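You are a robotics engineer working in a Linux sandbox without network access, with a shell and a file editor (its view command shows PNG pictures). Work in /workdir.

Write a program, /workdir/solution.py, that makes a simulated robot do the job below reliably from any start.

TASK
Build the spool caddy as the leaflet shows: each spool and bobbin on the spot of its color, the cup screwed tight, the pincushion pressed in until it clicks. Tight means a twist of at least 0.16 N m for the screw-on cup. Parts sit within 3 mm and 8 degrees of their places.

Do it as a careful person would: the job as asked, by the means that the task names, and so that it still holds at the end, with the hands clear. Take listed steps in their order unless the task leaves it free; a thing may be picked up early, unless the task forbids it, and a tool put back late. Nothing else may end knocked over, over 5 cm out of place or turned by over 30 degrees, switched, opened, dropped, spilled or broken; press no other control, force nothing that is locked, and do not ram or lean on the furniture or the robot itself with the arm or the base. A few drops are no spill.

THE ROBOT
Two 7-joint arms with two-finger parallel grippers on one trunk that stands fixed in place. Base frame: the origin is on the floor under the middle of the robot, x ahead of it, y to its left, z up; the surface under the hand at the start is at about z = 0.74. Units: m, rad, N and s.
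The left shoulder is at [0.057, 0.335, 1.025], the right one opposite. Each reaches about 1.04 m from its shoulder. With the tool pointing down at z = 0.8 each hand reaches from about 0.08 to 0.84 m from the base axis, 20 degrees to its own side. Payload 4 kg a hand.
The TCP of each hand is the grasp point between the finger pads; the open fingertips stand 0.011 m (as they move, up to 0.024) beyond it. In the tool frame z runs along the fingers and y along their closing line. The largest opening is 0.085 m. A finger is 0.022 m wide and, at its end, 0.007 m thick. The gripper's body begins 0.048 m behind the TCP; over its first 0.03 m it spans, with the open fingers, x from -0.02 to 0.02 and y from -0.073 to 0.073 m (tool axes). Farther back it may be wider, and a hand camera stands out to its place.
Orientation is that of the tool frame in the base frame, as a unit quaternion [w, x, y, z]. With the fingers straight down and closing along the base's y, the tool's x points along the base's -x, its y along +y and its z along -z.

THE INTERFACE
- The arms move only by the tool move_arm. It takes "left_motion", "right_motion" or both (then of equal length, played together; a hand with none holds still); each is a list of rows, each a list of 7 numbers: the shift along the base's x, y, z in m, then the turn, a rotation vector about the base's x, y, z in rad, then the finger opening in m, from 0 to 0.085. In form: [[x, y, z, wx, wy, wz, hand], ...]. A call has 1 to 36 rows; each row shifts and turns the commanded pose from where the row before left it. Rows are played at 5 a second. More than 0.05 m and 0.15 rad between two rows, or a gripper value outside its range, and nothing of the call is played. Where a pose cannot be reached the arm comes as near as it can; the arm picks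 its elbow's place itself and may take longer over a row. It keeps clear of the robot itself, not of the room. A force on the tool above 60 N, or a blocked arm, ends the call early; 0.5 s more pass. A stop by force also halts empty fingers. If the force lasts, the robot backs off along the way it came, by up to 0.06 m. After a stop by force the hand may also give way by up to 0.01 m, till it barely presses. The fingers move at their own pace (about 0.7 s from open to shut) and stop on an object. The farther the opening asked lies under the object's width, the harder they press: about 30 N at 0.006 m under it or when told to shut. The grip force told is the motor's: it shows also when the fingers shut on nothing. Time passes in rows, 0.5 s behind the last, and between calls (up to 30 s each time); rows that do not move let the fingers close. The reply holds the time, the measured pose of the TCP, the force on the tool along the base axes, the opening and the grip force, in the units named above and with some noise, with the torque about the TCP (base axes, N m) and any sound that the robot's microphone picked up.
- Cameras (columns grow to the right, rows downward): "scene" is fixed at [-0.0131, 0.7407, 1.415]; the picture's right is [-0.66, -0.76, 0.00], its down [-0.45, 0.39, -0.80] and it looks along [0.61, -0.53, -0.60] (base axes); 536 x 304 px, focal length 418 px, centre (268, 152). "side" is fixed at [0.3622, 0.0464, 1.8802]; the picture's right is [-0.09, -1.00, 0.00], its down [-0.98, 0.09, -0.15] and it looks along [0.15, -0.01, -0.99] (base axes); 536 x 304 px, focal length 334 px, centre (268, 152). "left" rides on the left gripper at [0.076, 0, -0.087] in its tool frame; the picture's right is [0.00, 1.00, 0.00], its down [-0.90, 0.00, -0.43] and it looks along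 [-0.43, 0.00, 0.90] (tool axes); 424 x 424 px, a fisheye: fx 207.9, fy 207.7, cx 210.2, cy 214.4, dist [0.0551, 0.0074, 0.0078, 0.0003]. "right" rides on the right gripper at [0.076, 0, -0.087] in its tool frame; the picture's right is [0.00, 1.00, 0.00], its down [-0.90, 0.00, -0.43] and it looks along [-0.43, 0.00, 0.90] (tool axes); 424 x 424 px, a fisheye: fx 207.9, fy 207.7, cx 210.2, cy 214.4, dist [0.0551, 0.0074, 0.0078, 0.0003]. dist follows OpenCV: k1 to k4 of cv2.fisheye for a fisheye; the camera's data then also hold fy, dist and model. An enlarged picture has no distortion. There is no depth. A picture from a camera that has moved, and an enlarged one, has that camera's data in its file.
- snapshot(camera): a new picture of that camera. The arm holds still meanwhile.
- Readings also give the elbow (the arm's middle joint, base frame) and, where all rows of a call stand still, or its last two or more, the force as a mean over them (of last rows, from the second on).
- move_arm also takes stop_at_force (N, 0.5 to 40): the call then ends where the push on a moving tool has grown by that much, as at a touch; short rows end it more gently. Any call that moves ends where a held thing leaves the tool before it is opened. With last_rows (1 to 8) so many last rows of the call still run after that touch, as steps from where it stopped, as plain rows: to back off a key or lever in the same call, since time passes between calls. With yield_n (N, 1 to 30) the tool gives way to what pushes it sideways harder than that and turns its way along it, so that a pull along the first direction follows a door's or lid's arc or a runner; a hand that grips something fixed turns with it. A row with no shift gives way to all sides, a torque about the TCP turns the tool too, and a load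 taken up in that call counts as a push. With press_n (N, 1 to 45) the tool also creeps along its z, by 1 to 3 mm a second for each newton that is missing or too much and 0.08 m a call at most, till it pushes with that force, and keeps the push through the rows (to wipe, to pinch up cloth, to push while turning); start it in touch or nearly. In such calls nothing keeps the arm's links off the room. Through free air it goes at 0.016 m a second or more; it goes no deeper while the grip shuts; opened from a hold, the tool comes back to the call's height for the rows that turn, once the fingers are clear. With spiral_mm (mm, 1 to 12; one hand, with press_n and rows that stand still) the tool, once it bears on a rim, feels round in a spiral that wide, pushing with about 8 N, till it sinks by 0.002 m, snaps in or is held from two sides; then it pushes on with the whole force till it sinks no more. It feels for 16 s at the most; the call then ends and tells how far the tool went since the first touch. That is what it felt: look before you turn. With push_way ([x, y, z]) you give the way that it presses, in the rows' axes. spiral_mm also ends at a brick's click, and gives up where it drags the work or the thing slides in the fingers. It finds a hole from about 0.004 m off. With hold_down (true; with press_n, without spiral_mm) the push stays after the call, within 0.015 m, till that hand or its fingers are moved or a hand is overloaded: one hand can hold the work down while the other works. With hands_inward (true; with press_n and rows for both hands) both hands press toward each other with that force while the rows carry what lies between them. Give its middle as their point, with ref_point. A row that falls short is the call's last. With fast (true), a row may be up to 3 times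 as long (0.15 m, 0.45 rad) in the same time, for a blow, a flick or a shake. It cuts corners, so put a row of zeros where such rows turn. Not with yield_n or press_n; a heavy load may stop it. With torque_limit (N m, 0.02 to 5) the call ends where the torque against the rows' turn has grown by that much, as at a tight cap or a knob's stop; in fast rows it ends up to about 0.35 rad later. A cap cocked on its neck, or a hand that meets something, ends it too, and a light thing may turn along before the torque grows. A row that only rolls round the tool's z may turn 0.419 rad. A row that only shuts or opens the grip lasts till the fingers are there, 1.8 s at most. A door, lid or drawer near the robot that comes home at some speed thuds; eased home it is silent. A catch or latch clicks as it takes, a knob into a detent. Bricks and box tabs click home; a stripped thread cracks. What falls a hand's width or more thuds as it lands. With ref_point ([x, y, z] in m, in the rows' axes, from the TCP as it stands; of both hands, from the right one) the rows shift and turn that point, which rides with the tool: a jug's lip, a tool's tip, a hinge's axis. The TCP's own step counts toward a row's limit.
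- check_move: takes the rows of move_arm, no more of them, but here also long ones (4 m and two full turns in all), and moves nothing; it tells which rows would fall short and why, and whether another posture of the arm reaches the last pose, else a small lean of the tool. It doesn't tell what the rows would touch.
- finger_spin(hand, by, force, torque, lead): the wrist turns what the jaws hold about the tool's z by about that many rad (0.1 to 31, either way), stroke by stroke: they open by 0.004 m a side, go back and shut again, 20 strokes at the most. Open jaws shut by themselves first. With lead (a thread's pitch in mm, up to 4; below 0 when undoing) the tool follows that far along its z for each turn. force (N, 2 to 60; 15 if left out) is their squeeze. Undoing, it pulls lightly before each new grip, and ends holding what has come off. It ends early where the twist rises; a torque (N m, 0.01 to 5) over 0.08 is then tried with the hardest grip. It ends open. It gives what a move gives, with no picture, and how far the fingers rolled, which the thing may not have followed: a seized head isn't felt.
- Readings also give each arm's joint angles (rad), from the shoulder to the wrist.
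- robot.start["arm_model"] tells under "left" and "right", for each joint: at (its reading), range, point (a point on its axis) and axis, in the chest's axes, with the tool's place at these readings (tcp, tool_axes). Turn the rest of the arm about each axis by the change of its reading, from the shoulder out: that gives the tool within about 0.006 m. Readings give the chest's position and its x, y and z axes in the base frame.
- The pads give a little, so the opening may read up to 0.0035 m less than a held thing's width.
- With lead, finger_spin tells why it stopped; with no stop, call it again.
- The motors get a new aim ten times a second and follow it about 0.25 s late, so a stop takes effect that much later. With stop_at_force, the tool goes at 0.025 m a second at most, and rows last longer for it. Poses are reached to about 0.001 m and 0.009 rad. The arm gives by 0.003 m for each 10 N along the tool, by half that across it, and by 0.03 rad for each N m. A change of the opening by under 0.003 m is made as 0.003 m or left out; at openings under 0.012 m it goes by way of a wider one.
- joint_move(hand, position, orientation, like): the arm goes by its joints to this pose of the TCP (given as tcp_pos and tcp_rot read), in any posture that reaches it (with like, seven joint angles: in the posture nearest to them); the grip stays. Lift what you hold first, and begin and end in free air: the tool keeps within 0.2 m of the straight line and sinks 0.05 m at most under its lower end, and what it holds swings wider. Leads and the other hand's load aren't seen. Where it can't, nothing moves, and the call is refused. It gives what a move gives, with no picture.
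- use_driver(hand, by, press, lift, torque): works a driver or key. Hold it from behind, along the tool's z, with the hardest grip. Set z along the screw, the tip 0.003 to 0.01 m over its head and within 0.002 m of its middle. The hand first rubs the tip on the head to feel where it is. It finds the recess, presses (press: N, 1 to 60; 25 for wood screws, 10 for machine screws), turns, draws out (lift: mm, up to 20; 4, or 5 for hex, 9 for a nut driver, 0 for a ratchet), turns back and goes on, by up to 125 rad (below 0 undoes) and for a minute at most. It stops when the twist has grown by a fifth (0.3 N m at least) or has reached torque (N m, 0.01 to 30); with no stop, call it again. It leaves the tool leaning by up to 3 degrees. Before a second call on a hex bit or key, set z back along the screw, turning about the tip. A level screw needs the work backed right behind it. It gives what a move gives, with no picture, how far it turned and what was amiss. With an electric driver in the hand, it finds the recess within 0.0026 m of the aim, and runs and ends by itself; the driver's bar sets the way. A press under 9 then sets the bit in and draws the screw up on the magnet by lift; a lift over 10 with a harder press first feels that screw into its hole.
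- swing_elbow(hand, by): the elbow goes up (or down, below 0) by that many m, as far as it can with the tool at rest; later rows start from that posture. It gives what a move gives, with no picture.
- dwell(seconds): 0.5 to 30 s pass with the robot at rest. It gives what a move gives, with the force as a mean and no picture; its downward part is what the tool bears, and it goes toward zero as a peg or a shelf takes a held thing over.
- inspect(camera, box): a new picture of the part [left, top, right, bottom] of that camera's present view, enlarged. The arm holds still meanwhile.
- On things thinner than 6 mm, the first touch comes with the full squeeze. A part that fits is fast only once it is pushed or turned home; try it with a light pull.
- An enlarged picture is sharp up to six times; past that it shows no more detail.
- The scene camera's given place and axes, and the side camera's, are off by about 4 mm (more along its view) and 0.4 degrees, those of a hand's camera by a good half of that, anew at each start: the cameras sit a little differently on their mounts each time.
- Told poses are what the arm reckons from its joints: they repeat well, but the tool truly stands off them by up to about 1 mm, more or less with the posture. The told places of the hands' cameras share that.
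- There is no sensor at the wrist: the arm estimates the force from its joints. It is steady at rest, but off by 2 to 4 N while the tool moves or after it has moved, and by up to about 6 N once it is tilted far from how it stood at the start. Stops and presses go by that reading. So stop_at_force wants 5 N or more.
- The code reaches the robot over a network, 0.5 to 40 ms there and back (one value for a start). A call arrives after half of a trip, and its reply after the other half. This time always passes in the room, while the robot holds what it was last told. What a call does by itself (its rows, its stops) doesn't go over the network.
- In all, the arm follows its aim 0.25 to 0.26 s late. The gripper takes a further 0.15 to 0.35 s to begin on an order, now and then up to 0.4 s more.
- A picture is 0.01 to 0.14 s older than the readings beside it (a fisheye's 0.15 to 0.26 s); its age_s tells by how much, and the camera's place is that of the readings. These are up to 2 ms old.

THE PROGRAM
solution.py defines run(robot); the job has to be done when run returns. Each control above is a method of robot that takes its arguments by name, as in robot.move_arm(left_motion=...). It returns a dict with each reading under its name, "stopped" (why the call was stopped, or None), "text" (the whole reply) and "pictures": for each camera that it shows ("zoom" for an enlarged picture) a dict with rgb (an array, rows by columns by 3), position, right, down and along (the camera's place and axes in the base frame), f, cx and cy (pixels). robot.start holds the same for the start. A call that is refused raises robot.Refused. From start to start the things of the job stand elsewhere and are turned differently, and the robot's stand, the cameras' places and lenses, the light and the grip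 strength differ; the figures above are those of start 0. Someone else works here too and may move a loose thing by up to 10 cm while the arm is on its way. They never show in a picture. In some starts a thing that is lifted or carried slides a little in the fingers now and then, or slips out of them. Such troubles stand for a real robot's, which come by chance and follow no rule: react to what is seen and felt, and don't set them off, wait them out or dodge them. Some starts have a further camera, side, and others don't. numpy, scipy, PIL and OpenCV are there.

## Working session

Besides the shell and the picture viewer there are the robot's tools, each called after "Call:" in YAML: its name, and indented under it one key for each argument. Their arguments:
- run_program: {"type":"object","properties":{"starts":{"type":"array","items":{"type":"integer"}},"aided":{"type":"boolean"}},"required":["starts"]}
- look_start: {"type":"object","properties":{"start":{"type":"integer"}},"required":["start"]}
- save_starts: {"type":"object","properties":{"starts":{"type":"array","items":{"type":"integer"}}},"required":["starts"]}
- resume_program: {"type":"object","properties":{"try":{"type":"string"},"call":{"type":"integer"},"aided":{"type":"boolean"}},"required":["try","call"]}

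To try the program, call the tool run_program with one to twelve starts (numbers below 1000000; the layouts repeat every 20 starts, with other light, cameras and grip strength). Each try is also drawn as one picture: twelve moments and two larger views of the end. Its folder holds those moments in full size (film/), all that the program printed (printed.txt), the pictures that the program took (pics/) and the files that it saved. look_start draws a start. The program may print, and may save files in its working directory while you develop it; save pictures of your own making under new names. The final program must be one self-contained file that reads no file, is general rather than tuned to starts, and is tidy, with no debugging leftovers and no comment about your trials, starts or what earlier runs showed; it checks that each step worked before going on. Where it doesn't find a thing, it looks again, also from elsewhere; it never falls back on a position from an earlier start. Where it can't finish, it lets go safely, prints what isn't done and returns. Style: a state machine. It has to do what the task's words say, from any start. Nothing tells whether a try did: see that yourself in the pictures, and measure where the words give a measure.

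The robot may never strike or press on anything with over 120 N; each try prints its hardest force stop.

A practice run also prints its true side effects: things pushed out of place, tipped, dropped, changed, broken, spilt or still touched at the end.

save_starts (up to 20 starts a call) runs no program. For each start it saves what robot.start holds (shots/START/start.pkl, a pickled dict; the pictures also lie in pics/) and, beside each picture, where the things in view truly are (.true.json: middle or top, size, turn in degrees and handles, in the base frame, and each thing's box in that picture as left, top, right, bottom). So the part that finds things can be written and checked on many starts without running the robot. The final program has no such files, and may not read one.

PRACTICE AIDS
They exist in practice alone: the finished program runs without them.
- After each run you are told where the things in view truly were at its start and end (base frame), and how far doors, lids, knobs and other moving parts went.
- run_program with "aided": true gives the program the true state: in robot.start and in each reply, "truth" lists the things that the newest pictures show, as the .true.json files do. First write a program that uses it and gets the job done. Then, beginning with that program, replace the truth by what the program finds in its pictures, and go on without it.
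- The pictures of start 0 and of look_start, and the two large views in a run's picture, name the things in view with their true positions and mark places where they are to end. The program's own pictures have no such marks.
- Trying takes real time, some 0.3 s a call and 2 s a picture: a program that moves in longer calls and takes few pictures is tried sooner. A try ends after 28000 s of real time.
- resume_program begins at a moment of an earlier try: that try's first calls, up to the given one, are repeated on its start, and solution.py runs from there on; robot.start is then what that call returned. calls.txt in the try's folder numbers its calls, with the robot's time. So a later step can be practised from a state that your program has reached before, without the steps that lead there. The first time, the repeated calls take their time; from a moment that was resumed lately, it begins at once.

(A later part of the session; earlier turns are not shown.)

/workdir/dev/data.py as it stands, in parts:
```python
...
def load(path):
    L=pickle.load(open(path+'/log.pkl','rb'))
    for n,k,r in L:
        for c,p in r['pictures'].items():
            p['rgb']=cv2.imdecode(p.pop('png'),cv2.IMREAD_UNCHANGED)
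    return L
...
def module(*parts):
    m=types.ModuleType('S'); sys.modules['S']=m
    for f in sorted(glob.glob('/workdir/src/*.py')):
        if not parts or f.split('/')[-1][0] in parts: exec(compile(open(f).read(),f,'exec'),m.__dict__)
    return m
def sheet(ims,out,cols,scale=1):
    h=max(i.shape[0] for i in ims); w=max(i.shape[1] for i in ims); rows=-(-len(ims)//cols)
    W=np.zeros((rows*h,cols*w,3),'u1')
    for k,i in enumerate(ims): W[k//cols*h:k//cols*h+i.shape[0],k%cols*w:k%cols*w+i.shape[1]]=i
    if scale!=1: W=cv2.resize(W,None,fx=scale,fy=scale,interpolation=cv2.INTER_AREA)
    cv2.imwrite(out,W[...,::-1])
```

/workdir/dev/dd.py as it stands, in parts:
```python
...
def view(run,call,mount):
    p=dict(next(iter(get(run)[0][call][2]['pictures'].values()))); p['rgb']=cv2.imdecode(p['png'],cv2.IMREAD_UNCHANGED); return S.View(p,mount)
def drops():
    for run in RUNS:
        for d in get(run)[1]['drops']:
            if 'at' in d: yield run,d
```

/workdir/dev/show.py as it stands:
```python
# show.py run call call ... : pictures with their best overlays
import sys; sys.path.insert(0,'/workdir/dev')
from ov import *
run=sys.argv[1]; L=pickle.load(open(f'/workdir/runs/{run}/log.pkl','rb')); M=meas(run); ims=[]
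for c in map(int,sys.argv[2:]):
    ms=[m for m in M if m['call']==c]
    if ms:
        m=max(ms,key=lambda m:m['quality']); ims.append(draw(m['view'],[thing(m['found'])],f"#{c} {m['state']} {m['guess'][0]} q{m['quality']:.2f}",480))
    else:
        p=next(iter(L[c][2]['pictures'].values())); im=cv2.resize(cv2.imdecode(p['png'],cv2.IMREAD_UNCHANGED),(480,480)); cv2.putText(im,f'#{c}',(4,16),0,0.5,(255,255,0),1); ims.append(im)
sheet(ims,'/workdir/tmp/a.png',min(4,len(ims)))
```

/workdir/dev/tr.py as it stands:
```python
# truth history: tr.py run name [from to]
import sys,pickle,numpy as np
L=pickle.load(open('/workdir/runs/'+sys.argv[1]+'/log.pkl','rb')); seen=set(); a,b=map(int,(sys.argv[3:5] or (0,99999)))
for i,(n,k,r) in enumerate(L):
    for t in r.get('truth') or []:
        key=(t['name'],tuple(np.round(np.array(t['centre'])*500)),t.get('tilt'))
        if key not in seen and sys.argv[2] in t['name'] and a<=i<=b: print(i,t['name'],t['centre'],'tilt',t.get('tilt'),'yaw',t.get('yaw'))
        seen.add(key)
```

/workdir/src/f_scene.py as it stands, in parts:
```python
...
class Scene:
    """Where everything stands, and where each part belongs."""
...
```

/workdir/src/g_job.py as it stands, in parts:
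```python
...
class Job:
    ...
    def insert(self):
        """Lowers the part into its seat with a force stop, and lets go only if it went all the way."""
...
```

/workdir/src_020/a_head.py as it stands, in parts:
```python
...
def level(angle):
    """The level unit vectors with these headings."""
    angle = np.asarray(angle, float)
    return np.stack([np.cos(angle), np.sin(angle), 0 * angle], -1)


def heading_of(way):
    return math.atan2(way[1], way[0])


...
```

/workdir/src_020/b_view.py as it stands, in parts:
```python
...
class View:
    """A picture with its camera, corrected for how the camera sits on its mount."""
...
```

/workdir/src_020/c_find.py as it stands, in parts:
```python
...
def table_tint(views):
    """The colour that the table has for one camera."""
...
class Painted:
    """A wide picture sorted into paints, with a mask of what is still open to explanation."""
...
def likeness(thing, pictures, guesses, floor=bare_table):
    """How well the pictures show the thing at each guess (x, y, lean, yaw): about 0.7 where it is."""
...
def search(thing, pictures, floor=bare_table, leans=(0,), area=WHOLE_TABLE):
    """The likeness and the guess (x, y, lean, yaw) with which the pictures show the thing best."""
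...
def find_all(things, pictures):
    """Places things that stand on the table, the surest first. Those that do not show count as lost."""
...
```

Call:
run_program:
  starts: [101,102,105,108]
  aided: true

```text
start 101: the program ran to its end; ended at 1175 s after 615 calls; force stops 0; side effects: none; picture: runs/021_start101/film.png
truly, at the start (base frame, m): caddy base middle [0.671, 0.14, 0.815], turned -91.0 degrees; spool pin middle [0.683, 0.44, 0.778], turned -70.0 degrees; quilting spool middle [0.823, 0.476, 0.762], turned 156.0 degrees; plastic bobbin middle [0.624, -0.229, 0.746], turned 157.0 degrees; spool pin middle [0.695, 0.406, 0.778], turned -70.0 degrees; quilting spool middle [0.542, 0.534, 0.762], turned -37.0 degrees; plastic bobbin middle [0.517, 0.041, 0.746], turned -4.0 degrees; spool pin middle [0.708, 0.372, 0.778], turned -70.0 degrees; quilting spool middle [0.892, 0.433, 0.762], turned 105.0 degrees; plastic bobbin middle [0.528, -0.255, 0.746], turned -178.0 degrees; spool pin middle [0.72, 0.339, 0.778], turned -70.0 degrees; quilting spool middle [0.544, 0.418, 0.762], turned -107.0 degrees; plastic bobbin middle [0.678, -0.17, 0.746], turned 123.0 degrees; spool pin middle [0.733, 0.305, 0.778], turned -70.0 degrees; quilting spool middle [0.6, 0.268, 0.762], turned 73.0 degrees; plastic bobbin middle [0.486, -0.105, 0.746], turned -173.0 degrees
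truly, at the end (base frame, m): caddy base middle [0.672, 0.14, 0.815], turned -92.0 degrees; quilting spool middle [0.604, 0.143, 0.784], turned -173.0 degrees; plastic bobbin middle [0.644, 0.121, 0.859], turned 90.0 degrees; spool pin middle [0.649, 0.076, 0.78], turned -76.0 degrees; quilting spool middle [0.649, 0.076, 0.784], turned -48.0 degrees; plastic bobbin middle [0.682, 0.106, 0.859], turned 165.0 degrees; quilting spool middle [0.726, 0.097, 0.784], turned 164.0 degrees; plastic bobbin middle [0.707, 0.138, 0.859], turned -117.0 degrees; spool pin middle [0.652, 0.207, 0.78], turned -45.0 degrees; quilting spool middle [0.729, 0.179, 0.784], turned -20.0 degrees; plastic bobbin middle [0.684, 0.172, 0.859], turned 68.0 degrees; spool pin middle [0.727, 0.098, 0.78], turned -85.0 degrees; quilting spool middle [0.652, 0.206, 0.784], turned 72.0 degrees; plastic bobbin middle [0.645, 0.161, 0.859], turned -160.0 degrees; turned column middle [0.671, 0.14, 0.804], turned -163.0 degrees; bobbin deck middle [0.672, 0.14, 0.862], turned -93.0 degrees
grip (pin): the left arm stopped in row 6 (left hand): the held thing left the tool
grip (pin): the left arm stopped in row 6 (left hand): the held thing left the tool
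grip (pin): the left arm stopped: let go for practice
grip (pin): the left arm stopped: let go for practice
grip (deck): the left arm stopped: let go for practice
grip (yellow bobbin): the fingers did not close on the bobbin
grip (yellow bobbin): the left arm stopped: let go for practice
grip (purple bobbin): the left arm stopped: let go for practice
aim (cup): the right arm stopped: let go for practice
The caddy is built.

start 102: the program ran to its end; ended at 873 s after 441 calls; force stops 0; side effects: none; picture: runs/021_start102/film.png
truly, at the start (base frame, m): caddy base middle [0.625, -0.043, 0.815], turned -94.0 degrees; spool pin middle [0.559, 0.307, 0.778], turned -90.0 degrees; quilting spool middle [0.485, 0.311, 0.762], turned 129.0 degrees; plastic bobbin middle [0.688, -0.427, 0.746], turned 38.0 degrees; spool pin middle [0.559, 0.271, 0.778], turned -90.0 degrees; quilting spool middle [0.676, 0.343, 0.762], turned -99.0 degrees; plastic bobbin middle [0.469, 0.061, 0.746], turned 66.0 degrees; spool pin middle [0.559, 0.235, 0.778], turned -90.0 degrees; quilting spool middle [0.531, 0.467, 0.762], turned -29.0 degrees; plastic bobbin middle [0.721, -0.375, 0.746], turned -45.0 degrees; spool pin middle [0.56, 0.199, 0.778], turned -90.0 degrees; quilting spool middle [0.672, 0.209, 0.762], turned -56.0 degrees; plastic bobbin middle [0.459, -0.058, 0.746], turned -25.0 degrees; spool pin middle [0.56, 0.163, 0.778], turned -90.0 degrees; quilting spool middle [0.404, 0.112, 0.762], turned 89.0 degrees; plastic bobbin middle [0.442, -0.151, 0.746], turned 22.0 degrees
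truly, at the end (base frame, m): caddy base middle [0.625, -0.043, 0.815], turned -94.0 degrees; spool pin middle [0.678, -0.087, 0.78], turned 3.0 degrees; quilting spool middle [0.556, -0.037, 0.784], turned 121.0 degrees; plastic bobbin middle [0.688, -0.427, 0.746], turned 38.0 degrees; quilting spool middle [0.599, -0.106, 0.784], turned -86.0 degrees; plastic bobbin middle [0.469, 0.061, 0.746], turned 66.0 degrees; quilting spool middle [0.518, -0.076, 0.755], turned 174.0 degrees; plastic bobbin middle [0.721, -0.375, 0.746], turned -45.0 degrees; quilting spool middle [0.684, -0.005, 0.784], turned -45.0 degrees; plastic bobbin middle [0.418, -0.034, 0.746], turned -89.0 degrees; quilting spool middle [0.609, 0.024, 0.784], turned 77.0 degrees; plastic bobbin middle [0.442, -0.151, 0.746], turned 22.0 degrees; turned column middle [0.625, -0.043, 0.804], turned 132.0 degrees; bobbin deck middle [0.626, -0.043, 0.862], turned -127.0 degrees; screw-on cup middle [0.642, -0.352, 0.754], turned -37.0 degrees; caddy pincushion middle [0.461, 0.433, 0.759], turned -74.0 degrees
aim (pin): the left arm stopped: let go for practice
insert (pin): the left arm stopped: let go for practice
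aim (pin): the left arm stopped: let go for practice
aim (green spool): the left arm stopped: let go for practice
The blue bobbin is no longer where it was.
seek (blue spool): the left arm stopped in row 14 (left hand): the held thing left the tool
grip (purple spool): the right arm stopped: let go for practice
GAVE UP green spool [ 0.518 -0.076  0.755] [ 0.1  1.  -0. ]  1
aim (deck): the right arm stopped: let go for practice
check (deck): the deck does not show where it was expected
The deck is nowhere to be seen.
The deck is nowhere to be seen.
Not done: deck, red bobbin, yellow bobbin, green bobbin, blue bobbin, purple bobbin, cup, pincushion

start 105: the program ran to its end; ended at 1372 s after 725 calls; force stops 0; side effects: none; picture: runs/021_start105/film.png
truly, at the start (base frame, m): caddy base middle [0.627, -0.02, 0.815], turned -92.0 degrees; spool pin middle [0.555, 0.332, 0.778], turned -90.0 degrees; quilting spool middle [0.65, 0.199, 0.762], turned 114.0 degrees; plastic bobbin middle [0.739, -0.252, 0.746], turned 27.0 degrees; spool pin middle [0.555, 0.296, 0.778], turned -90.0 degrees; quilting spool middle [0.635, 0.365, 0.762], turned -176.0 degrees; plastic bobbin middle [0.556, 0.123, 0.746], turned 161.0 degrees; spool pin middle [0.555, 0.26, 0.778], turned -90.0 degrees; quilting spool middle [0.494, 0.218, 0.762], turned -52.0 degrees; plastic bobbin middle [0.655, -0.326, 0.746], turned -128.0 degrees; spool pin middle [0.555, 0.224, 0.778], turned -90.0 degrees; quilting spool middle [0.725, 0.276, 0.762], turned -166.0 degrees; plastic bobbin middle [0.451, -0.174, 0.746], turned -47.0 degrees; spool pin middle [0.555, 0.188, 0.778], turned -90.0 degrees; quilting spool middle [0.416, 0.035, 0.762], turned -137.0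 degrees; plastic bobbin middle [0.587, -0.46, 0.746], turned 68.0 degrees
truly, at the end (base frame, m): caddy base middle [0.628, -0.019, 0.815], turned -93.0 degrees; spool pin middle [0.685, 0.019, 0.78], turned 19.0 degrees; quilting spool middle [0.559, -0.015, 0.784], turned 100.0 degrees; plastic bobbin middle [0.599, -0.038, 0.859], turned 158.0 degrees; spool pin middle [0.604, -0.083, 0.78], turned -46.0 degrees; quilting spool middle [0.604, -0.083, 0.784], turned -101.0 degrees; plastic bobbin middle [0.638, -0.051, 0.859], turned -165.0 degrees; spool pin middle [0.609, 0.048, 0.78], turned -68.0 degrees; quilting spool middle [0.682, -0.061, 0.784], turned -65.0 degrees; plastic bobbin middle [0.662, -0.018, 0.859], turned 136.0 degrees; quilting spool middle [0.685, 0.02, 0.784], turned 161.0 degrees; plastic bobbin middle [0.638, 0.015, 0.859], turned -49.0 degrees; spool pin middle [0.559, -0.015, 0.78], turned 120.0 degrees; quilting spool middle [0.609, 0.048, 0.784], turned -138.0 degrees; plastic bobbin middle [0.599, 0.002, 0.859], turned 76.0 degrees; turned column middle [0.628, -0.019, 0.804], turned -40.0 degrees
aim (pin): the left arm stopped: let go for practice
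grip (pin): the fingers did not close on the pin
approach (pin): the pin does not show where it was expected
aim (pin): the left arm stopped: let go for practice
insert (pin): the left arm stopped: let go for practice
aim (yellow spool): the left arm stopped: let go for practice
insert (green spool): the right arm stopped: let go for practice
aim (blue spool): the left arm stopped: let go for practice
seek (blue spool): the left arm fell short of its pose
aim (red bobbin): the right arm stopped in row 10 (right hand): the held thing left the tool
aim (purple bobbin): the right arm stopped: let go for practice
aim (cup): the right arm stopped: let go for practice
The caddy is built.

start 108: the program ran to its end; ended at 1068 s after 516 calls; force stops 0; side effects: none; picture: runs/021_start108/film.png
truly, at the start (base frame, m): caddy base middle [0.597, 0.005, 0.815], turned -80.0 degrees; spool pin middle [0.665, 0.378, 0.778], turned -95.0 degrees; quilting spool middle [0.956, 0.377, 0.762], turned 128.0 degrees; plastic bobbin middle [0.646, -0.235, 0.746], turned 44.0 degrees; spool pin middle [0.662, 0.342, 0.778], turned -95.0 degrees; quilting spool middle [0.82, 0.32, 0.762], turned 165.0 degrees; plastic bobbin middle [0.536, -0.25, 0.746], turned -174.0 degrees; spool pin middle [0.659, 0.306, 0.778], turned -95.0 degrees; quilting spool middle [0.756, 0.101, 0.762], turned 32.0 degrees; plastic bobbin middle [0.769, -0.419, 0.746], turned 1.0 degrees; spool pin middle [0.656, 0.27, 0.778], turned -95.0 degrees; quilting spool middle [0.654, 0.177, 0.762], turned -120.0 degrees; plastic bobbin middle [0.62, -0.135, 0.746], turned -159.0 degrees; spool pin middle [0.653, 0.235, 0.778], turned -95.0 degrees; quilting spool middle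 [0.724, 0.364, 0.762], turned 95.0 degrees; plastic bobbin middle [0.604, -0.322, 0.746], turned -12.0 degrees
truly, at the end (base frame, m): caddy base middle [0.597, 0.005, 0.815], turned -80.0 degrees; quilting spool middle [0.53, -0.007, 0.784], turned 137.0 degrees; plastic bobbin middle [0.646, -0.235, 0.746], turned 44.0 degrees; quilting spool middle [0.588, -0.064, 0.784], turned 1.0 degrees; plastic bobbin middle [0.536, -0.25, 0.746], turned -174.0 degrees; quilting spool middle [0.756, 0.101, 0.762], turned 32.0 degrees; plastic bobbin middle [0.769, -0.419, 0.746], turned 1.0 degrees; quilting spool middle [0.645, 0.056, 0.784], turned 74.0 degrees; plastic bobbin middle [0.619, -0.135, 0.746], turned -159.0 degrees; spool pin middle [0.651, 0.235, 0.778], turned -95.0 degrees; quilting spool middle [0.564, 0.065, 0.784], turned 95.0 degrees; plastic bobbin middle [0.604, -0.322, 0.746], turned -12.0 degrees; turned column middle [0.598, 0.005, 0.804], turned -146.0 degrees; bobbin deck middle [0.662, -0.113, 0.767], turned -130.0 degrees; screw-on cup middle [0.692, -0.3, 0.754], turned 174.0 degrees; caddy pincushion middle [0.574, 0.43, 0.759], turned -5.0 degrees
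grip (pin): the left arm stopped: let go for practice
aim (pin): the left arm stopped: let go for practice
approach (pin): the pin does not show where it was expected
approach (pin): the pin does not show where it was expected
approach (pin): the pin does not show where it was expected
The pin is nowhere to be seen.
The pin is nowhere to be seen.
GAVE UP pin [0.648 0.219 0.763] [-1.   0.1 -0. ] lost 13.0
aim (yellow spool): the left arm stopped: let go for practice
aim (blue spool): the left arm stopped: let go for practice
The deck is no longer where it was.
aim (deck): the right arm stopped: let go for practice
The deck is nowhere to be seen.
The deck is nowhere to be seen.
Not done: deck, red bobbin, yellow bobbin, green bobbin, blue bobbin, purple bobbin, cup, pincushion
```

```bash
cd /workdir && grep -n "!!\|INJECTED\|FOUND" runs/021_start108/log.txt | cut -c1-150; grep -n "deck" runs/021_start102/log.txt | cut -c1-170 | head -30; python3 dev/tr.py 021_start102 deck; python3 dev/tr.py 021_start108 deck
```

```text
53:   INJECTED pin grip
54:!! grip (pin): the left arm stopped: let go for practice
65:   FOUND pin [0.656, 0.269, 0.778] [-0.02, 0.01, 1.0] False
141:   INJECTED pin aim
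142:!! aim (pin): the left arm stopped: let go for practice
163:   FOUND pin [0.678, 0.106, 0.743] [0.93, 0.38, 0.0] False
232:!! approach (pin): the pin does not show where it was expected
244:   FOUND rack [0.657, 0.306, 0.74] [0.0, 0.0, 1.0] False
252:!! approach (pin): the pin does not show where it was expected
270:   FOUND pin [0.648, 0.219, 0.763] [-1.0, 0.1, -0.0] False
279:!! approach (pin): the pin does not show where it was expected
342:!! The pin is nowhere to be seen.
401:!! The pin is nowhere to be seen.
403:!! GAVE UP pin [0.648 0.219 0.763] [-1.   0.1 -0. ] lost 13.0
450:   INJECTED yellow spool aim
451:!! aim (yellow spool): the left arm stopped: let go for practice
486:   FOUND yellow spool [0.72, -0.15, 0.755] [0.01, 1.0, -0.0] False
533:   INJECTED blue spool aim
534:!! aim (blue spool): the left arm stopped: let go for practice
557:   FOUND blue spool [0.56, 0.2, 0.755] [0.98, -0.22, -0.0] False
656:!! The deck is no longer where it was.
670:   FOUND deck [0.81, -0.313, 0.739] [0.0, 0.0, 1.0] False
686:   INJECTED deck aim
687:!! aim (deck): the right arm stopped: let go for practice
738:!! The deck is nowhere to be seen.
785:!! The deck is nowhere to be seen.
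790:!! Not done: deck, red bobbin, yellow bobbin, green bobbin, blue bobbin, purple bobbin, cup, pincushion
17:   map [('leaflet', [0.767, -0.117]), ('base', [0.624, -0.047]), ('rack', [0.559, 0.233]), ('red spool', [0.486, 0.309]), ('yellow spool', [0.676, 0.341]), ('green spo
548:   plan deck right [0.647, -0.246, 0.78, 0.143, 0.0] lean 0.00
549:== approach deck right
553:    M deck q=0.89 d=[2.5, 2.9, -0.1] at=[0.6493, -0.2429, 0.7399] ax=[0.0, 0.0, 1.0] dyaw=0.030
554:== grip deck right
559:== aim deck right load z=0.8105 tilt=0.00
562:   INJECTED deck aim
563:!! aim (deck): the right arm stopped: let go for practice
564:== recover deck right load z=0.9165 tilt=0.00
568:== choose deck right
569:== seek deck right
576:    S deck 0.92 [0.599, -0.179, 0.0, 3.795]
579:    M deck q=0.91 d=[1.7, -0.3, 0.1] at=[0.6009, -0.179, 0.7401] ax=[0.0, 0.0, 1.0] dyaw=-0.006
580:    M deck q=0.91 d=[-0.0, -0.0, 0.0] at=[0.6009, -0.179, 0.7401] ax=[0.0, 0.0, 1.0] dyaw=-0.000
581:   FOUND deck [0.601, -0.179, 0.74] [0.0, 0.0, 1.0] False
582:== choose deck right
583:   plan deck right [0.601, -0.179, 0.78, 0.572, 0.0] lean 0.00
584:== approach deck right
588:    M deck q=0.86 d=[0.2, 0.6, -0.2] at=[0.6012, -0.1784, 0.7398] ax=[0.0, 0.0, 1.0] dyaw=0.002
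589:== grip deck right
594:== aim deck right load z=0.8239 tilt=0.00
598:    M deck q=0.43 d=[-0.0, 0.1, -0.9] at=[0.5062, -0.0307, 0.9165] ax=[0.002, -0.0, 1.0] dyaw=-0.024
601:== insert deck right load z=0.9165 tilt=0.00
605:    R deck dz=[0.5, -0.5, -1.3]
608:== check deck right
611:    M deck q=0.41 d=[0.8, -0.3, -0.6] at=[0.6265, -0.0426, 0.8464] ax=[0.0, 0.0, 1.0] dyaw=-0.005
612:!! check (deck): the deck does not show where it was expected
613:== recover deck right
615:== choose deck right
616:== seek deck right
81 bobbin deck [0.649, -0.243, 0.755] tilt 0 yaw -81.0
338 bobbin deck [0.601, -0.179, 0.755] tilt 0 yaw -89.0
374 bobbin deck [0.626, -0.043, 0.862] tilt 0 yaw -127.0
205 bobbin deck [0.811, -0.311, 0.755] tilt 0 yaw 95.0
455 bobbin deck [0.662, -0.113, 0.767] tilt 15 yaw -130.0
```

```bash
cd /workdir && sed -n 555,612p runs/021_start102/log.txt | grep -v "^  #.*move" | cut -c1-150 | head -40; sed -n 225,282p runs/021_start108/log.txt | grep -v "move_arm" | cut -c1-170; sed -n 686,740p runs/021_start108/log.txt | grep -v "move_arm" | cut -c1-170
```

```text
== aim deck right load z=0.8105 tilt=0.00
   INJECTED deck aim
!! aim (deck): the right arm stopped: let go for practice
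== recover deck right load z=0.9165 tilt=0.00
== choose deck right
== seek deck right
  #338 snapshot {'camera': 'right'}
  #340 snapshot {'camera': 'right'}
  #342 snapshot {'camera': 'right'}
    S deck 0.92 [0.599, -0.179, 0.0, 3.795]
  #344 inspect {'camera': 'right', 'box': [139, 111, 283, 255]}
    M deck q=0.91 d=[1.7, -0.3, 0.1] at=[0.6009, -0.179, 0.7401] ax=[0.0, 0.0, 1.0] dyaw=-0.006
    M deck q=0.91 d=[-0.0, -0.0, 0.0] at=[0.6009, -0.179, 0.7401] ax=[0.0, 0.0, 1.0] dyaw=-0.000
   FOUND deck [0.601, -0.179, 0.74] [0.0, 0.0, 1.0] False
== choose deck right
   plan deck right [0.601, -0.179, 0.78, 0.572, 0.0] lean 0.00
== approach deck right
  #346 snapshot {'camera': 'right'}
  #347 inspect {'camera': 'right', 'box': [148, 135, 274, 261]}
    M deck q=0.86 d=[0.2, 0.6, -0.2] at=[0.6012, -0.1784, 0.7398] ax=[0.0, 0.0, 1.0] dyaw=0.002
== grip deck right
== aim deck right load z=0.8239 tilt=0.00
  #353 snapshot {'camera': 'right'}
  #354 inspect {'camera': 'right', 'box': [134, 151, 292, 309]}
    M deck q=0.43 d=[-0.0, 0.1, -0.9] at=[0.5062, -0.0307, 0.9165] ax=[0.002, -0.0, 1.0] dyaw=-0.024
  #355 inspect {'camera': 'right', 'box': [178, 32, 248, 102]}
    M rod q=0.98 d=[0.2, 0.8, -0.1] at=[0.6257, -0.0423, 0.7399] ax=[0.0, 0.0, 1.0] dyaw=0.000
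== insert deck right load z=0.9165 tilt=0.00
    R deck dz=[0.5, -0.5, -1.3]
== check deck right
  #362 inspect {'camera': 'right', 'box': [151, 125, 271, 245]}
    M deck q=0.41 d=[0.8, -0.3, -0.6] at=[0.6265, -0.0426, 0.8464] ax=[0.0, 0.0, 1.0] dyaw=-0.005
!! check (deck): the deck does not show where it was expected
== choose pin left
   plan pin left [0.666, 0.402, 0.818, -1.083, 0.12] lean 0.00
== approach pin left
  #139 snapshot {'camera': 'left'}
  #140 inspect {'camera': 'left', 'box': [171, 177, 241, 247]}
    M pin q=0.03 d=[0.1, 0.6, 0.0] at=[0.6668, 0.4019, 0.746] ax=[0.008, 0.008, 1.0] dyaw=-0.000
!! approach (pin): the pin does not show where it was expected
== recover pin left
== choose pin left
== seek rack left
  #143 snapshot {'camera': 'left'}
  #145 snapshot {'camera': 'left'}
  #147 snapshot {'camera': 'left'}
    S rack 0.63 [0.657, 0.306, 0.0, 1.466]
   FOUND rack [0.657, 0.306, 0.74] [0.0, 0.0, 1.0] False
== choose pin left
   plan pin left [0.664, 0.379, 0.818, -1.121, 0.12] lean 0.00
== approach pin left
  #149 snapshot {'camera': 'left'}
  #150 inspect {'camera': 'left', 'box': [171, 176, 241, 246]}
    M pin q=0.32 d=[3.5, -8.9, -0.0] at=[0.6681, 0.3687, 0.746] ax=[0.009, -0.05, 0.999] dyaw=-0.000
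!! approach (pin): the pin does not show where it was expected
== recover pin left
== choose pin left
== seek pin left
  #153 inspect {'camera': 'left', 'box': [148, 139, 264, 255]}
  #155 snapshot {'camera': 'left'}
  #157 snapshot {'camera': 'left'}
  #159 snapshot {'camera': 'left'}
    S pin 0.52 [0.645, 0.209, 1.571, 1.389]
  #161 inspect {'camera': 'left', 'box': [129, 111, 285, 267]}
    M pin q=0.53 d=[3.1, 13.0, -0.0] at=[0.6794, 0.2162, 0.763] ax=[-0.995, 0.099, -0.0] dyaw=0.083
    M pin q=0.57 d=[-0.0, 0.0, -0.0] at=[0.6794, 0.2162, 0.7629] ax=[-0.995, 0.099, -0.0] dyaw=0.001
   FOUND pin [0.648, 0.219, 0.763] [-1.0, 0.1, -0.0] False
== choose pin left
   plan pin right [0.619, 0.222, 0.784, -0.099, 0.9] lean 1.57
== approach pin right
  #164 snapshot {'camera': 'right'}
  #165 inspect {'camera': 'right', 'box': [165, 201, 257, 293]}
    M pin q=0.36 d=[5.3, -1.1, 0.0] at=[0.6847, 0.2151, 0.763] ax=[-0.996, 0.084, -0.0] dyaw=0.015
!! approach (pin): the pin does not show where it was expected
== recover pin right
== choose pin right
   INJECTED deck aim
!! aim (deck): the right arm stopped: let go for practice
== recover deck right load z=0.9160 tilt=0.40
== choose deck right
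== seek deck right
  #440 snapshot {'camera': 'right'}
  #442 snapshot {'camera': 'right'}
  #444 snapshot {'camera': 'right'}
    S deck 0.91 [0.658, -0.112, 0.0, 3.114]
  #446 inspect {'camera': 'right', 'box': [138, 109, 284, 255]}
    S deck 0.11 [0.883, -0.084, 0.0, 5.994]
  #448 snapshot {'camera': 'right'}
  #450 snapshot {'camera': 'right'}
  #452 snapshot {'camera': 'right'}
  #455 snapshot {'camera': 'left'}
  #457 snapshot {'camera': 'left'}
  #459 snapshot {'camera': 'left'}
    S deck 0.47 [0.661, -0.111, 0.0, 3.012]
  #461 inspect {'camera': 'left', 'box': [135, 113, 279, 257]}
    S deck 0.09 [0.618, -0.079, 0.0, 4.844]
  #463 snapshot {'camera': 'left'}
  #465 snapshot {'camera': 'left'}
  #467 snapshot {'camera': 'left'}
  #470 snapshot {'camera': 'right'}
  #472 snapshot {'camera': 'right'}
  #474 snapshot {'camera': 'right'}
    S deck 0.61 [0.659, -0.114, 0.0, 3.089]
  #476 inspect {'camera': 'right', 'box': [138, 109, 284, 255]}
    S deck 0.04 [0.162, 0.375, 0.0, 0.262]
!! The deck is nowhere to be seen.
== choose deck right
== seek deck right
```

```bash
cd /workdir && python3 dev/show.py 021_start108 139 140 150 153 161 165 446 476 && cp tmp/a.png tmp/b.png && python3 dev/show.py 021_start102 347 354 362 && python3 dev/tr.py 021_start108 pin 0 170; python3 dev/tr.py 021_start108 rack; grep -n "FOUND\|plan pin" runs/021_start108/log.txt | head -12
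```

```text
0 spool pin [0.665, 0.378, 0.778] tilt 0 yaw -95.0
0 spool pin [0.662, 0.342, 0.778] tilt 0 yaw -95.0
0 spool pin [0.659, 0.306, 0.778] tilt 0 yaw -95.0
0 spool pin [0.656, 0.27, 0.778] tilt 0 yaw -95.0
0 spool pin [0.653, 0.235, 0.778] tilt 0 yaw -95.0
36 spool pin [0.656, 0.271, 0.778] tilt 0 yaw -83.0
49 spool pin [0.658, 0.306, 0.778] tilt 0 yaw -95.0
49 spool pin [0.655, 0.27, 0.851] tilt 0 yaw -82.0
50 spool pin [0.518, 0.004, 0.85] tilt 0 yaw -38.0
51 spool pin [0.519, 0.004, 0.85] tilt 0 yaw -38.0
54 spool pin [0.529, -0.007, 0.817] tilt 0 yaw -38.0
55 spool pin [0.529, -0.007, 0.799] tilt 0 yaw -38.0
56 spool pin [0.53, -0.007, 0.78] tilt 0 yaw -38.0
67 spool pin [0.661, 0.342, 0.778] tilt 0 yaw -95.0
67 spool pin [0.658, 0.305, 0.849] tilt 0 yaw -95.0
68 spool pin [0.552, 0.075, 0.849] tilt 0 yaw -59.0
72 spool pin [0.565, 0.066, 0.816] tilt 0 yaw -59.0
73 spool pin [0.565, 0.066, 0.799] tilt 0 yaw -59.0
74 spool pin [0.565, 0.066, 0.78] tilt 0 yaw -58.0
75 spool pin [0.565, 0.066, 0.78] tilt 1 yaw -58.0
85 spool pin [0.661, 0.342, 0.849] tilt 0 yaw -96.0
86 spool pin [0.679, 0.107, 0.743] tilt 90 yaw 113.0
107 spool pin [0.68, 0.107, 0.814] tilt 90 yaw 113.0
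108 spool pin [0.587, -0.064, 0.85] tilt 0 yaw 80.0
112 spool pin [0.588, -0.063, 0.815] tilt 0 yaw 80.0
113 spool pin [0.587, -0.063, 0.798] tilt 0 yaw 79.0
114 spool pin [0.587, -0.063, 0.78] tilt 1 yaw 79.0
116 spool pin [0.588, -0.063, 0.78] tilt 0 yaw 79.0
126 spool pin [0.664, 0.378, 0.848] tilt 0 yaw -95.0
127 spool pin [0.641, 0.072, 0.85] tilt 0 yaw -96.0
131 spool pin [0.645, 0.055, 0.815] tilt 0 yaw -96.0
132 spool pin [0.646, 0.055, 0.798] tilt 0 yaw -96.0
133 spool pin [0.645, 0.055, 0.78] tilt 0 yaw -95.0
134 spool pin [0.645, 0.055, 0.78] tilt 1 yaw -95.0
41:   plan pin left [0.655, 0.258, 0.816, -1.171, 0.0] lean 0.00
65:   FOUND pin [0.656, 0.269, 0.778] [-0.02, 0.01, 1.0] False
67:   plan pin left [0.657, 0.269, 0.816, -1.603, 0.0] lean 0.02
97:   plan pin left [0.658, 0.294, 0.816, -1.261, 0.0] lean 0.00
127:   plan pin left [0.661, 0.33, 0.816, -1.351, 0.0] lean 0.00
163:   FOUND pin [0.678, 0.106, 0.743] [0.93, 0.38, 0.0] False
165:   plan pin left [0.692, 0.112, 0.766, 0.387, -0.1] lean 1.57
195:   plan pin left [0.664, 0.365, 0.816, -1.291, 0.0] lean 0.00
226:   plan pin left [0.666, 0.402, 0.818, -1.083, 0.12] lean 0.00
244:   FOUND rack [0.657, 0.306, 0.74] [0.0, 0.0, 1.0] False
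246:   plan pin left [0.664, 0.379, 0.818, -1.121, 0.12] lean 0.00
270:   FOUND pin [0.648, 0.219, 0.763] [-1.0, 0.1, -0.0] False
```

View /workdir/tmp/b.png

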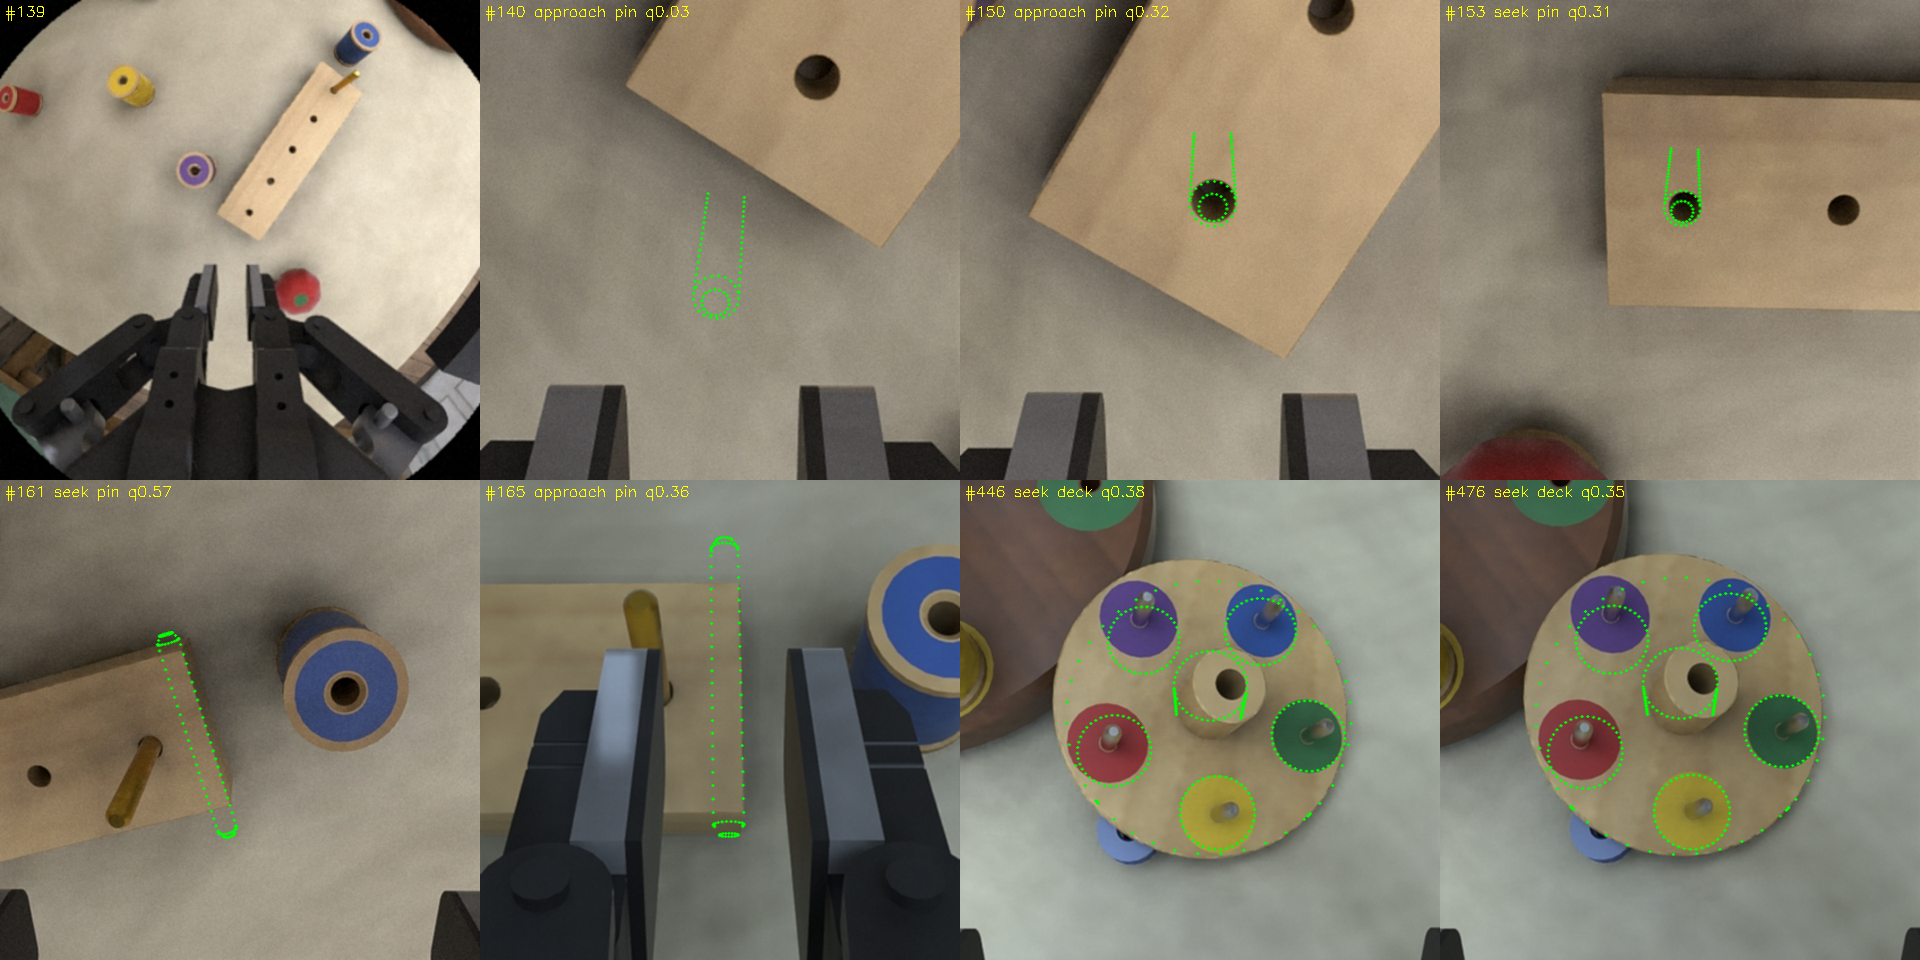

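View /workdir/tmp/a.png

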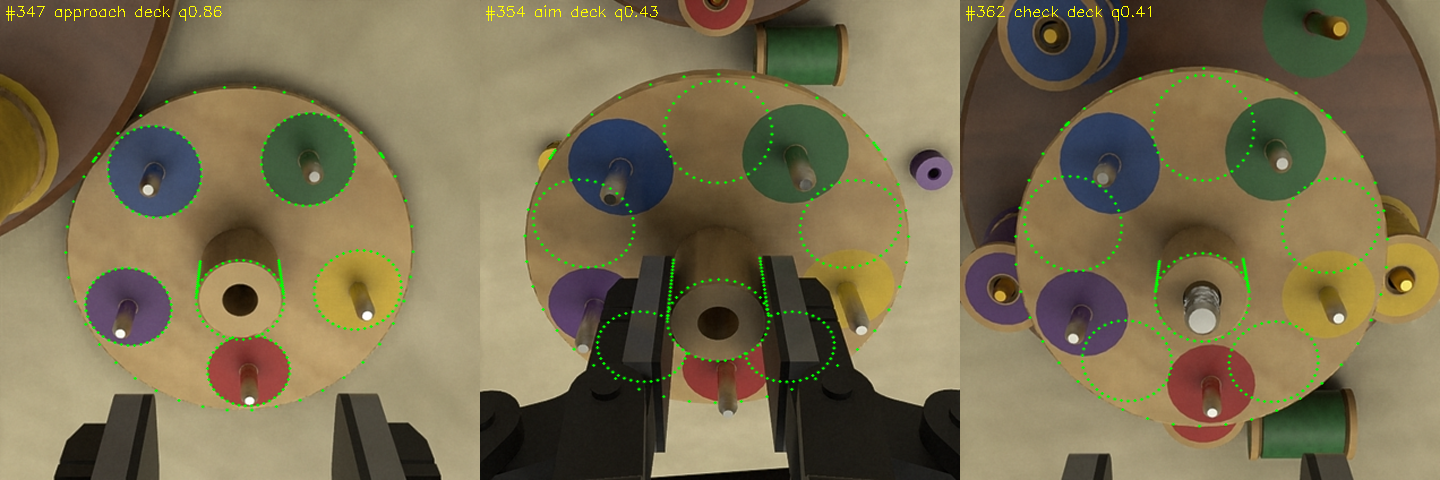

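```bash
cd /workdir && cat dev/dd.py dev/data.py | head -70; cat dev/t_survey.py; cat dev/t_seek.py
```

```text
import sys,pickle,os; sys.path.insert(0,'/workdir/dev')
from data import *
S=module(); np.set_printoptions(precision=3,suppress=True,linewidth=200)
RUNS=['017_start13','017_start15','017_start16','018_start14','018_start17','018_start18','018_start19']
KINDS={k.name:k for k in vars(S).values() if isinstance(k,S.Kind)}
_c={}
def get(run):
    if run not in _c: _c[run]=(pickle.load(open(f'/workdir/runs/{run}/log.pkl','rb')),pickle.load(open(f'/workdir/runs/{run}/drops.pkl','rb')))
    return _c[run]
def view(run,call,mount):
    p=dict(next(iter(get(run)[0][call][2]['pictures'].values()))); p['rgb']=cv2.imdecode(p['png'],cv2.IMREAD_UNCHANGED); return S.View(p,mount)
def drops():
    for run in RUNS:
        for d in get(run)[1]['drops']:
            if 'at' in d: yield run,d
import pickle,glob,cv2,numpy as np,sys,types
def load(path):
    L=pickle.load(open(path+'/log.pkl','rb'))
    for n,k,r in L:
        for c,p in r['pictures'].items():
            p['rgb']=cv2.imdecode(p.pop('png'),cv2.IMREAD_UNCHANGED)
    return L
def survey_dir(i): return f'/workdir/runs/{"011" if i<10 else "012"}_start{i}'
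def truth(L):
    T={}
    for n,k,r in L:
        for t in r.get('truth') or []: T[(t['name'],tuple(t['centre']))]=t
    return list(T.values())
def module(*parts):
    m=types.ModuleType('S'); sys.modules['S']=m
    for f in sorted(glob.glob('/workdir/src/*.py')):
        if not parts or f.split('/')[-1][0] in parts: exec(compile(open(f).read(),f,'exec'),m.__dict__)
    return m
def sheet(ims,out,cols,scale=1):
    h=max(i.shape[0] for i in ims); w=max(i.shape[1] for i in ims); rows=-(-len(ims)//cols)
    W=np.zeros((rows*h,cols*w,3),'u1')
    for k,i in enumerate(ims): W[k//cols*h:k//cols*h+i.shape[0],k%cols*w:k%cols*w+i.shape[1]]=i
    if scale!=1: W=cv2.resize(W,None,fx=scale,fy=scale,interpolation=cv2.INTER_AREA)
    cv2.imwrite(out,W[...,::-1])
import sys,time,pickle; sys.path.insert(0,'/workdir/dev')
from data import *
S=module(); np.set_printoptions(precision=3,suppress=True,linewidth=200)
for i in map(int,sys.argv[1:]):
    L=load(survey_dir(i)); M={(k,c):(f,y) for k,c,f,y in pickle.load(open(f'/workdir/tmp/map{i}.pkl','rb'))}
    V={h:[S.View(r['pictures'][h],np.zeros(6)) for n,k,r in L if n=='snapshot' and k['camera']==h][:3] for h in ('left','right')}
    P=[S.Painted(v,S.table_tint(V[h])) for h in V for v in V[h]]; sc=S.Scene(); things=[t for t in sc.things if t.kind is not S.PIN]; t0=time.time()
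    S.find_all(things,P)
    e={str(t):(9 if t.lost else np.linalg.norm(t.foot-M[t.kind.name,t.colour][0])) for t in things}
    print(i,len(P),'%.1fs'%(time.time()-t0),'max %.4f'%max(e.values()),[k for k in e if e[k]>0.005],flush=True)
import sys,time; sys.path.insert(0,'/workdir/dev')
from dd import *
from ov import draw
import ov; ov.S=S
def scene_of(run):
    sc=S.Scene(); i=int(run.split('start')[1]); M={(k,c):(f,y) for k,c,f,y in pickle.load(open(f'/workdir/tmp/map{i}.pkl','rb'))}
    for t,(k,c,f,y) in zip(sc.things,get(run)[1]['map']):
        if f is None and k!='pin': f,y=M[k,c]
        t.foot,t.yaw=f,y
    sc.move_rack(sc.rack); return sc
if __name__=='__main__':
  ims=[]
  for n,(run,d) in enumerate(drops()):
    if n%2!=int(sys.argv[1]): continue
    sc=scene_of(run); D=get(run)[1]
    for e in D['drops']:
        if 'part' in e:
            t=next(t for t in sc.parts if (t.kind.name,t.colour)==e['part']); t.lost=True
            if e is d: break
            if 'at' in e: sc.things.append(S.Thing(S.replace(S.SPOOL,radius=t.kind.height/2+3,height=30),foot=e['at']-[0,0,0.01]))
    P=[S.Painted(view(run,c,d['mount']),D['tints'][d['hand']]) for c in d['calls'][:1]]
    for p in P: sc.cover_all_but(t,p)
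    t0=time.time(); out=[]
    for k in range(3):
        score,g=S.search(t,P,sc.floor,(0,np.pi/2)); st=S.ways_to_lie(t,g,sc.floor); err=np.linalg.norm(g[:2]-d['at'][:2])
        out.append('%.2f/%.0fmm/%.0f'%(score,err*1e3,g[2]))
        if k==0 or err<0.015 and not ok: ok=err<0.015; keep=st
        for p in P: p.cover(S.hull_points(st[0]))
        if score<0.15: break
    t1=time.time(); txt=''
    if ok and len(d['calls'])>2:
        v=view(run,d['calls'][2],d['mount']); ms=[S.measure_standing(v,s,3,0.4,0.1) for s in keep]; b=max(ms,key=lambda m:m.quality)
        other=max([m.quality for m in ms if abs(m.thing.axis@b.thing.axis)<0.9])
        txt=f"q{b.quality:.2f} (other {other:.2f}) lean {b.thing.lean:.1f}/{d['truth']['tilt']} err {(b.thing.point(t.kind.height/2e3*S.UP)-d['at'])*1e3}"
        ims.append(draw(v,[b.thing],f"{run} q{b.quality:.2f}",320))
    print(run,*d['part'],out,'%.1f+%.1fs'%(t1-t0,time.time()-t1),txt,flush=True)
  sheet(ims,f'/workdir/tmp/s{sys.argv[1]}.png',6)
```

```bash
cd /workdir && cat > dev/t_rack.py <<'EOF'
import sys; sys.path.insert(0,'/workdir/dev')
from data import *
S=module(); np.set_printoptions(precision=3,suppress=True,linewidth=200)
for run in sys.argv[1:]:
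    L=load('/workdir/runs/'+run); T=np.array([t['centre'] for t in L[0][2]['truth'] if 'pin' in t['name'] and 'cush' not in t['name']])
    V={h:[S.View(r['pictures'][h],np.zeros(6)) for n,k,r in L if n=='snapshot' and k['camera']==h][:3] for h in ('left','right')}
    P=[S.Painted(v,S.table_tint(V[h])) for h in V for v in V[h]]; sc=S.Scene()
    S.find_all([sc.leaflet,sc.base,sc.deck],P); s,g=S.search(sc.rack,P); c=T.mean(0); a=S.heading_of(T[-1]-T[0])
    G=np.array([[*(c+d*S.level(a))[:2],0,a] for d in np.arange(-0.036,0.037,0.006)])
    print(run,len(T),'%.2f'%s,'err',(g[:2]-c[:2])*1e3,S.likeness(sc.rack,P,G).round(2))
    if len(sys.argv)==2: sheet([np.hstack([p.view.rgb,np.dstack([p.paint['wood']*p.open*255]*3).astype('u1')]) for p in P],'/workdir/tmp/a.png',2)
EOF
python3 dev/t_rack.py 021_start101 021_start102 021_start105; python3 dev/t_rack.py 021_start108; python3 - <<'EOF'
import sys; sys.path.insert(0,'/workdir/dev')
from dd import *
print([(d['part'][0],d['truth']['tilt'],round(d['at'][2],3)) for r,d in drops()])
EOF
grep -h "FOUND" runs/019*/log.txt runs/02*/log.txt | cut -c1-90
```

```text
021_start101 5 0.58 err [2.64 0.6 ] [0.22 0.26 0.25 0.27 0.28 0.38 0.58 0.44 0.31 0.29 0.25 0.25 0.23]
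021_start102 5 0.64 err [-0.4  -1.56] [0.3  0.34 0.36 0.37 0.35 0.42 0.62 0.55 0.4  0.36 0.39 0.36 0.3 ]
021_start105 5 0.62 err [-0.56 -2.44] [0.37 0.4  0.41 0.41 0.48 0.52 0.62 0.55 0.44 0.43 0.37 0.36 0.33]
021_start108 5 0.35 err [ 2.   23.36] [0.32 0.34 0.34 0.36 0.39 0.49 0.55 0.42 0.37 0.32 0.31 0.29 0.28]
[('pin', 90, np.float64(0.743)), ('spool', 90, np.float64(0.756)), ('bobbin', 0, np.float64(0.746)), ('pin', 90, np.float64(0.743)), ('pin', 90, np.float64(0.765)), ('bobbin', 0, np.float64(0.768)), ('bobbin', 0, np.float64(0.746)), ('column', 90, np.float64(0.757)), ('pin', 90, np.float64(0.743)), ('spool', 90, np.float64(0.756)), ('spool', 90, np.float64(0.756)), ('bobbin', 0, np.float64(0.746)), ('pin', 90, np.float64(0.765)), ('spool', 90, np.float64(0.756)), ('spool', 90, np.float64(0.756)), ('spool', 180, np.float64(0.762)), ('bobbin', 180, np.float64(0.746)), ('bobbin', 0, np.float64(0.746)), ('bobbin', 0, np.float64(0.768)), ('pin', 90, np.float64(0.743)), ('spool', 90, np.float64(0.756)), ('spool', 0, np.float64(0.784)), ('bobbin', 90, np.float64(0.75)), ('bobbin', 90, np.float64(0.772)), ('pin', 90, np.float64(0.743)), ('pin', 90, np.float64(0.765)), ('spool', 90, np.float64(0.756)), ('spool', 90, np.float64(0.778)), ('bobbin', 180, np.float64(0.746)), ('bobbin', 0, np.float64(0.746)), ('pin', 90, np.float64(0.743)), ('pin', 90, np.float64(0.765)), ('spool', 90, np.float64(0.756)), ('bobbin', 0, np.float64(0.746)), ('bobbin', 0, np.float64(0.746)), ('bobbin', 0, np.float64(0.746))]
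   FOUND pin [0.788, 0.035, 0.78] [-0.09, 0.04, 1.0] True
   FOUND green spool [0.859, 0.087, 0.755] [-0.93, 0.38, 0.0] False
   FOUND blue spool [0.786, 0.203, 0.762] [0.0, 0.0, 1.0] False
   FOUND base [0.726, 0.008, 0.74] [0.0, 0.0, 1.0] False
   FOUND base [0.726, 0.008, 0.74] [0.0, 0.0, 1.0] False
   FOUND base [0.726, 0.008, 0.74] [0.0, 0.0, 1.0] False
   FOUND base [0.726, 0.008, 0.74] [0.0, 0.0, 1.0] False
   FOUND pin [0.735, 0.305, 0.778] [0.03, -0.04, 1.0] False
   FOUND pin [0.668, 0.288, 0.743] [-0.71, 0.7, -0.0] False
   FOUND pin [0.721, 0.34, 0.778] [-0.01, -0.01, 1.0] False
   FOUND pin [0.687, 0.441, 0.778] [0.03, -0.01, 1.0] False
   FOUND deck [0.764, -0.041, 0.74] [0.0, 0.0, 1.0] False
   FOUND yellow bobbin [0.45, 0.102, 0.746] [0.0, 0.0, 1.0] False
   FOUND yellow bobbin [0.477, 0.072, 0.746] [0.0, 0.0, 1.0] False
   FOUND purple bobbin [0.476, -0.1, 0.746] [0.0, 0.0, 1.0] False
   FOUND cup [0.844, -0.131, 0.747] [0.02, -0.01, -1.0] False
   FOUND cup [0.58, -0.006, 0.761] [0.0, 0.0, 1.0] False
   FOUND pin [0.512, -0.058, 0.743] [0.02, 1.0, 0.0] False
   FOUND pin [0.557, -0.038, 0.78] [0.03, -0.03, 1.0] True
   FOUND pin [0.56, 0.272, 0.778] [-0.01, 0.0, 1.0] False
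   FOUND green spool [0.518, -0.076, 0.755] [0.1, 1.0, -0.0] False
   FOUND blue spool [0.472, 0.022, 0.755] [-0.17, 0.98, 0.0] False
   FOUND blue bobbin [0.418, -0.034, 0.746] [0.0, 0.0, 1.0] False
   FOUND purple spool [0.409, 0.116, 0.763] [0.0, 0.0, 1.0] False
   FOUND deck [0.601, -0.179, 0.74] [0.0, 0.0, 1.0] False
   FOUND pin [0.568, -0.006, 0.78] [0.08, -0.02, 1.0] False
   FOUND pin [0.572, -0.012, 0.78] [0.03, 0.05, 1.0] False
   FOUND pin [0.587, -0.017, 0.765] [-0.95, 0.31, 0.0] False
   FOUND pin [0.565, 0.101, 0.743] [0.32, 0.95, -0.0] False
   FOUND pin [0.417, 0.14, 0.743] [0.94, 0.35, -0.0] False
   FOUND pin [0.684, 0.019, 0.78] [0.02, -0.01, 1.0] True
   FOUND yellow spool [0.668, 0.3, 0.756] [1.0, 0.0, 0.0] False
   FOUND green spool [0.683, -0.061, 0.785] [0.0, 0.0, 1.0] True
   FOUND blue spool [0.445, 0.246, 0.763] [0.0, 0.0, 1.0] False
   FOUND red bobbin [0.542, -0.163, 0.746] [0.0, 0.0, 1.0] False
   FOUND purple bobbin [0.585, -0.351, 0.746] [0.0, 0.0, 1.0] False
   FOUND cup [0.598, -0.285, 0.747] [-0.02, -0.01, -1.0] False
   FOUND cup [0.431, 0.093, 0.761] [0.0, 0.0, 1.0] False
   FOUND pin [0.656, 0.269, 0.778] [-0.02, 0.01, 1.0] False
   FOUND pin [0.678, 0.106, 0.743] [0.93, 0.38, 0.0] False
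   FOUND rack [0.657, 0.306, 0.74] [0.0, 0.0, 1.0] False
   FOUND pin [0.648, 0.219, 0.763] [-1.0, 0.1, -0.0] False
   FOUND yellow spool [0.72, -0.15, 0.755] [0.01, 1.0, -0.0] False
   FOUND blue spool [0.56, 0.2, 0.755] [0.98, -0.22, -0.0] False
   FOUND deck [0.81, -0.313, 0.739] [0.0, 0.0, 1.0] False
```

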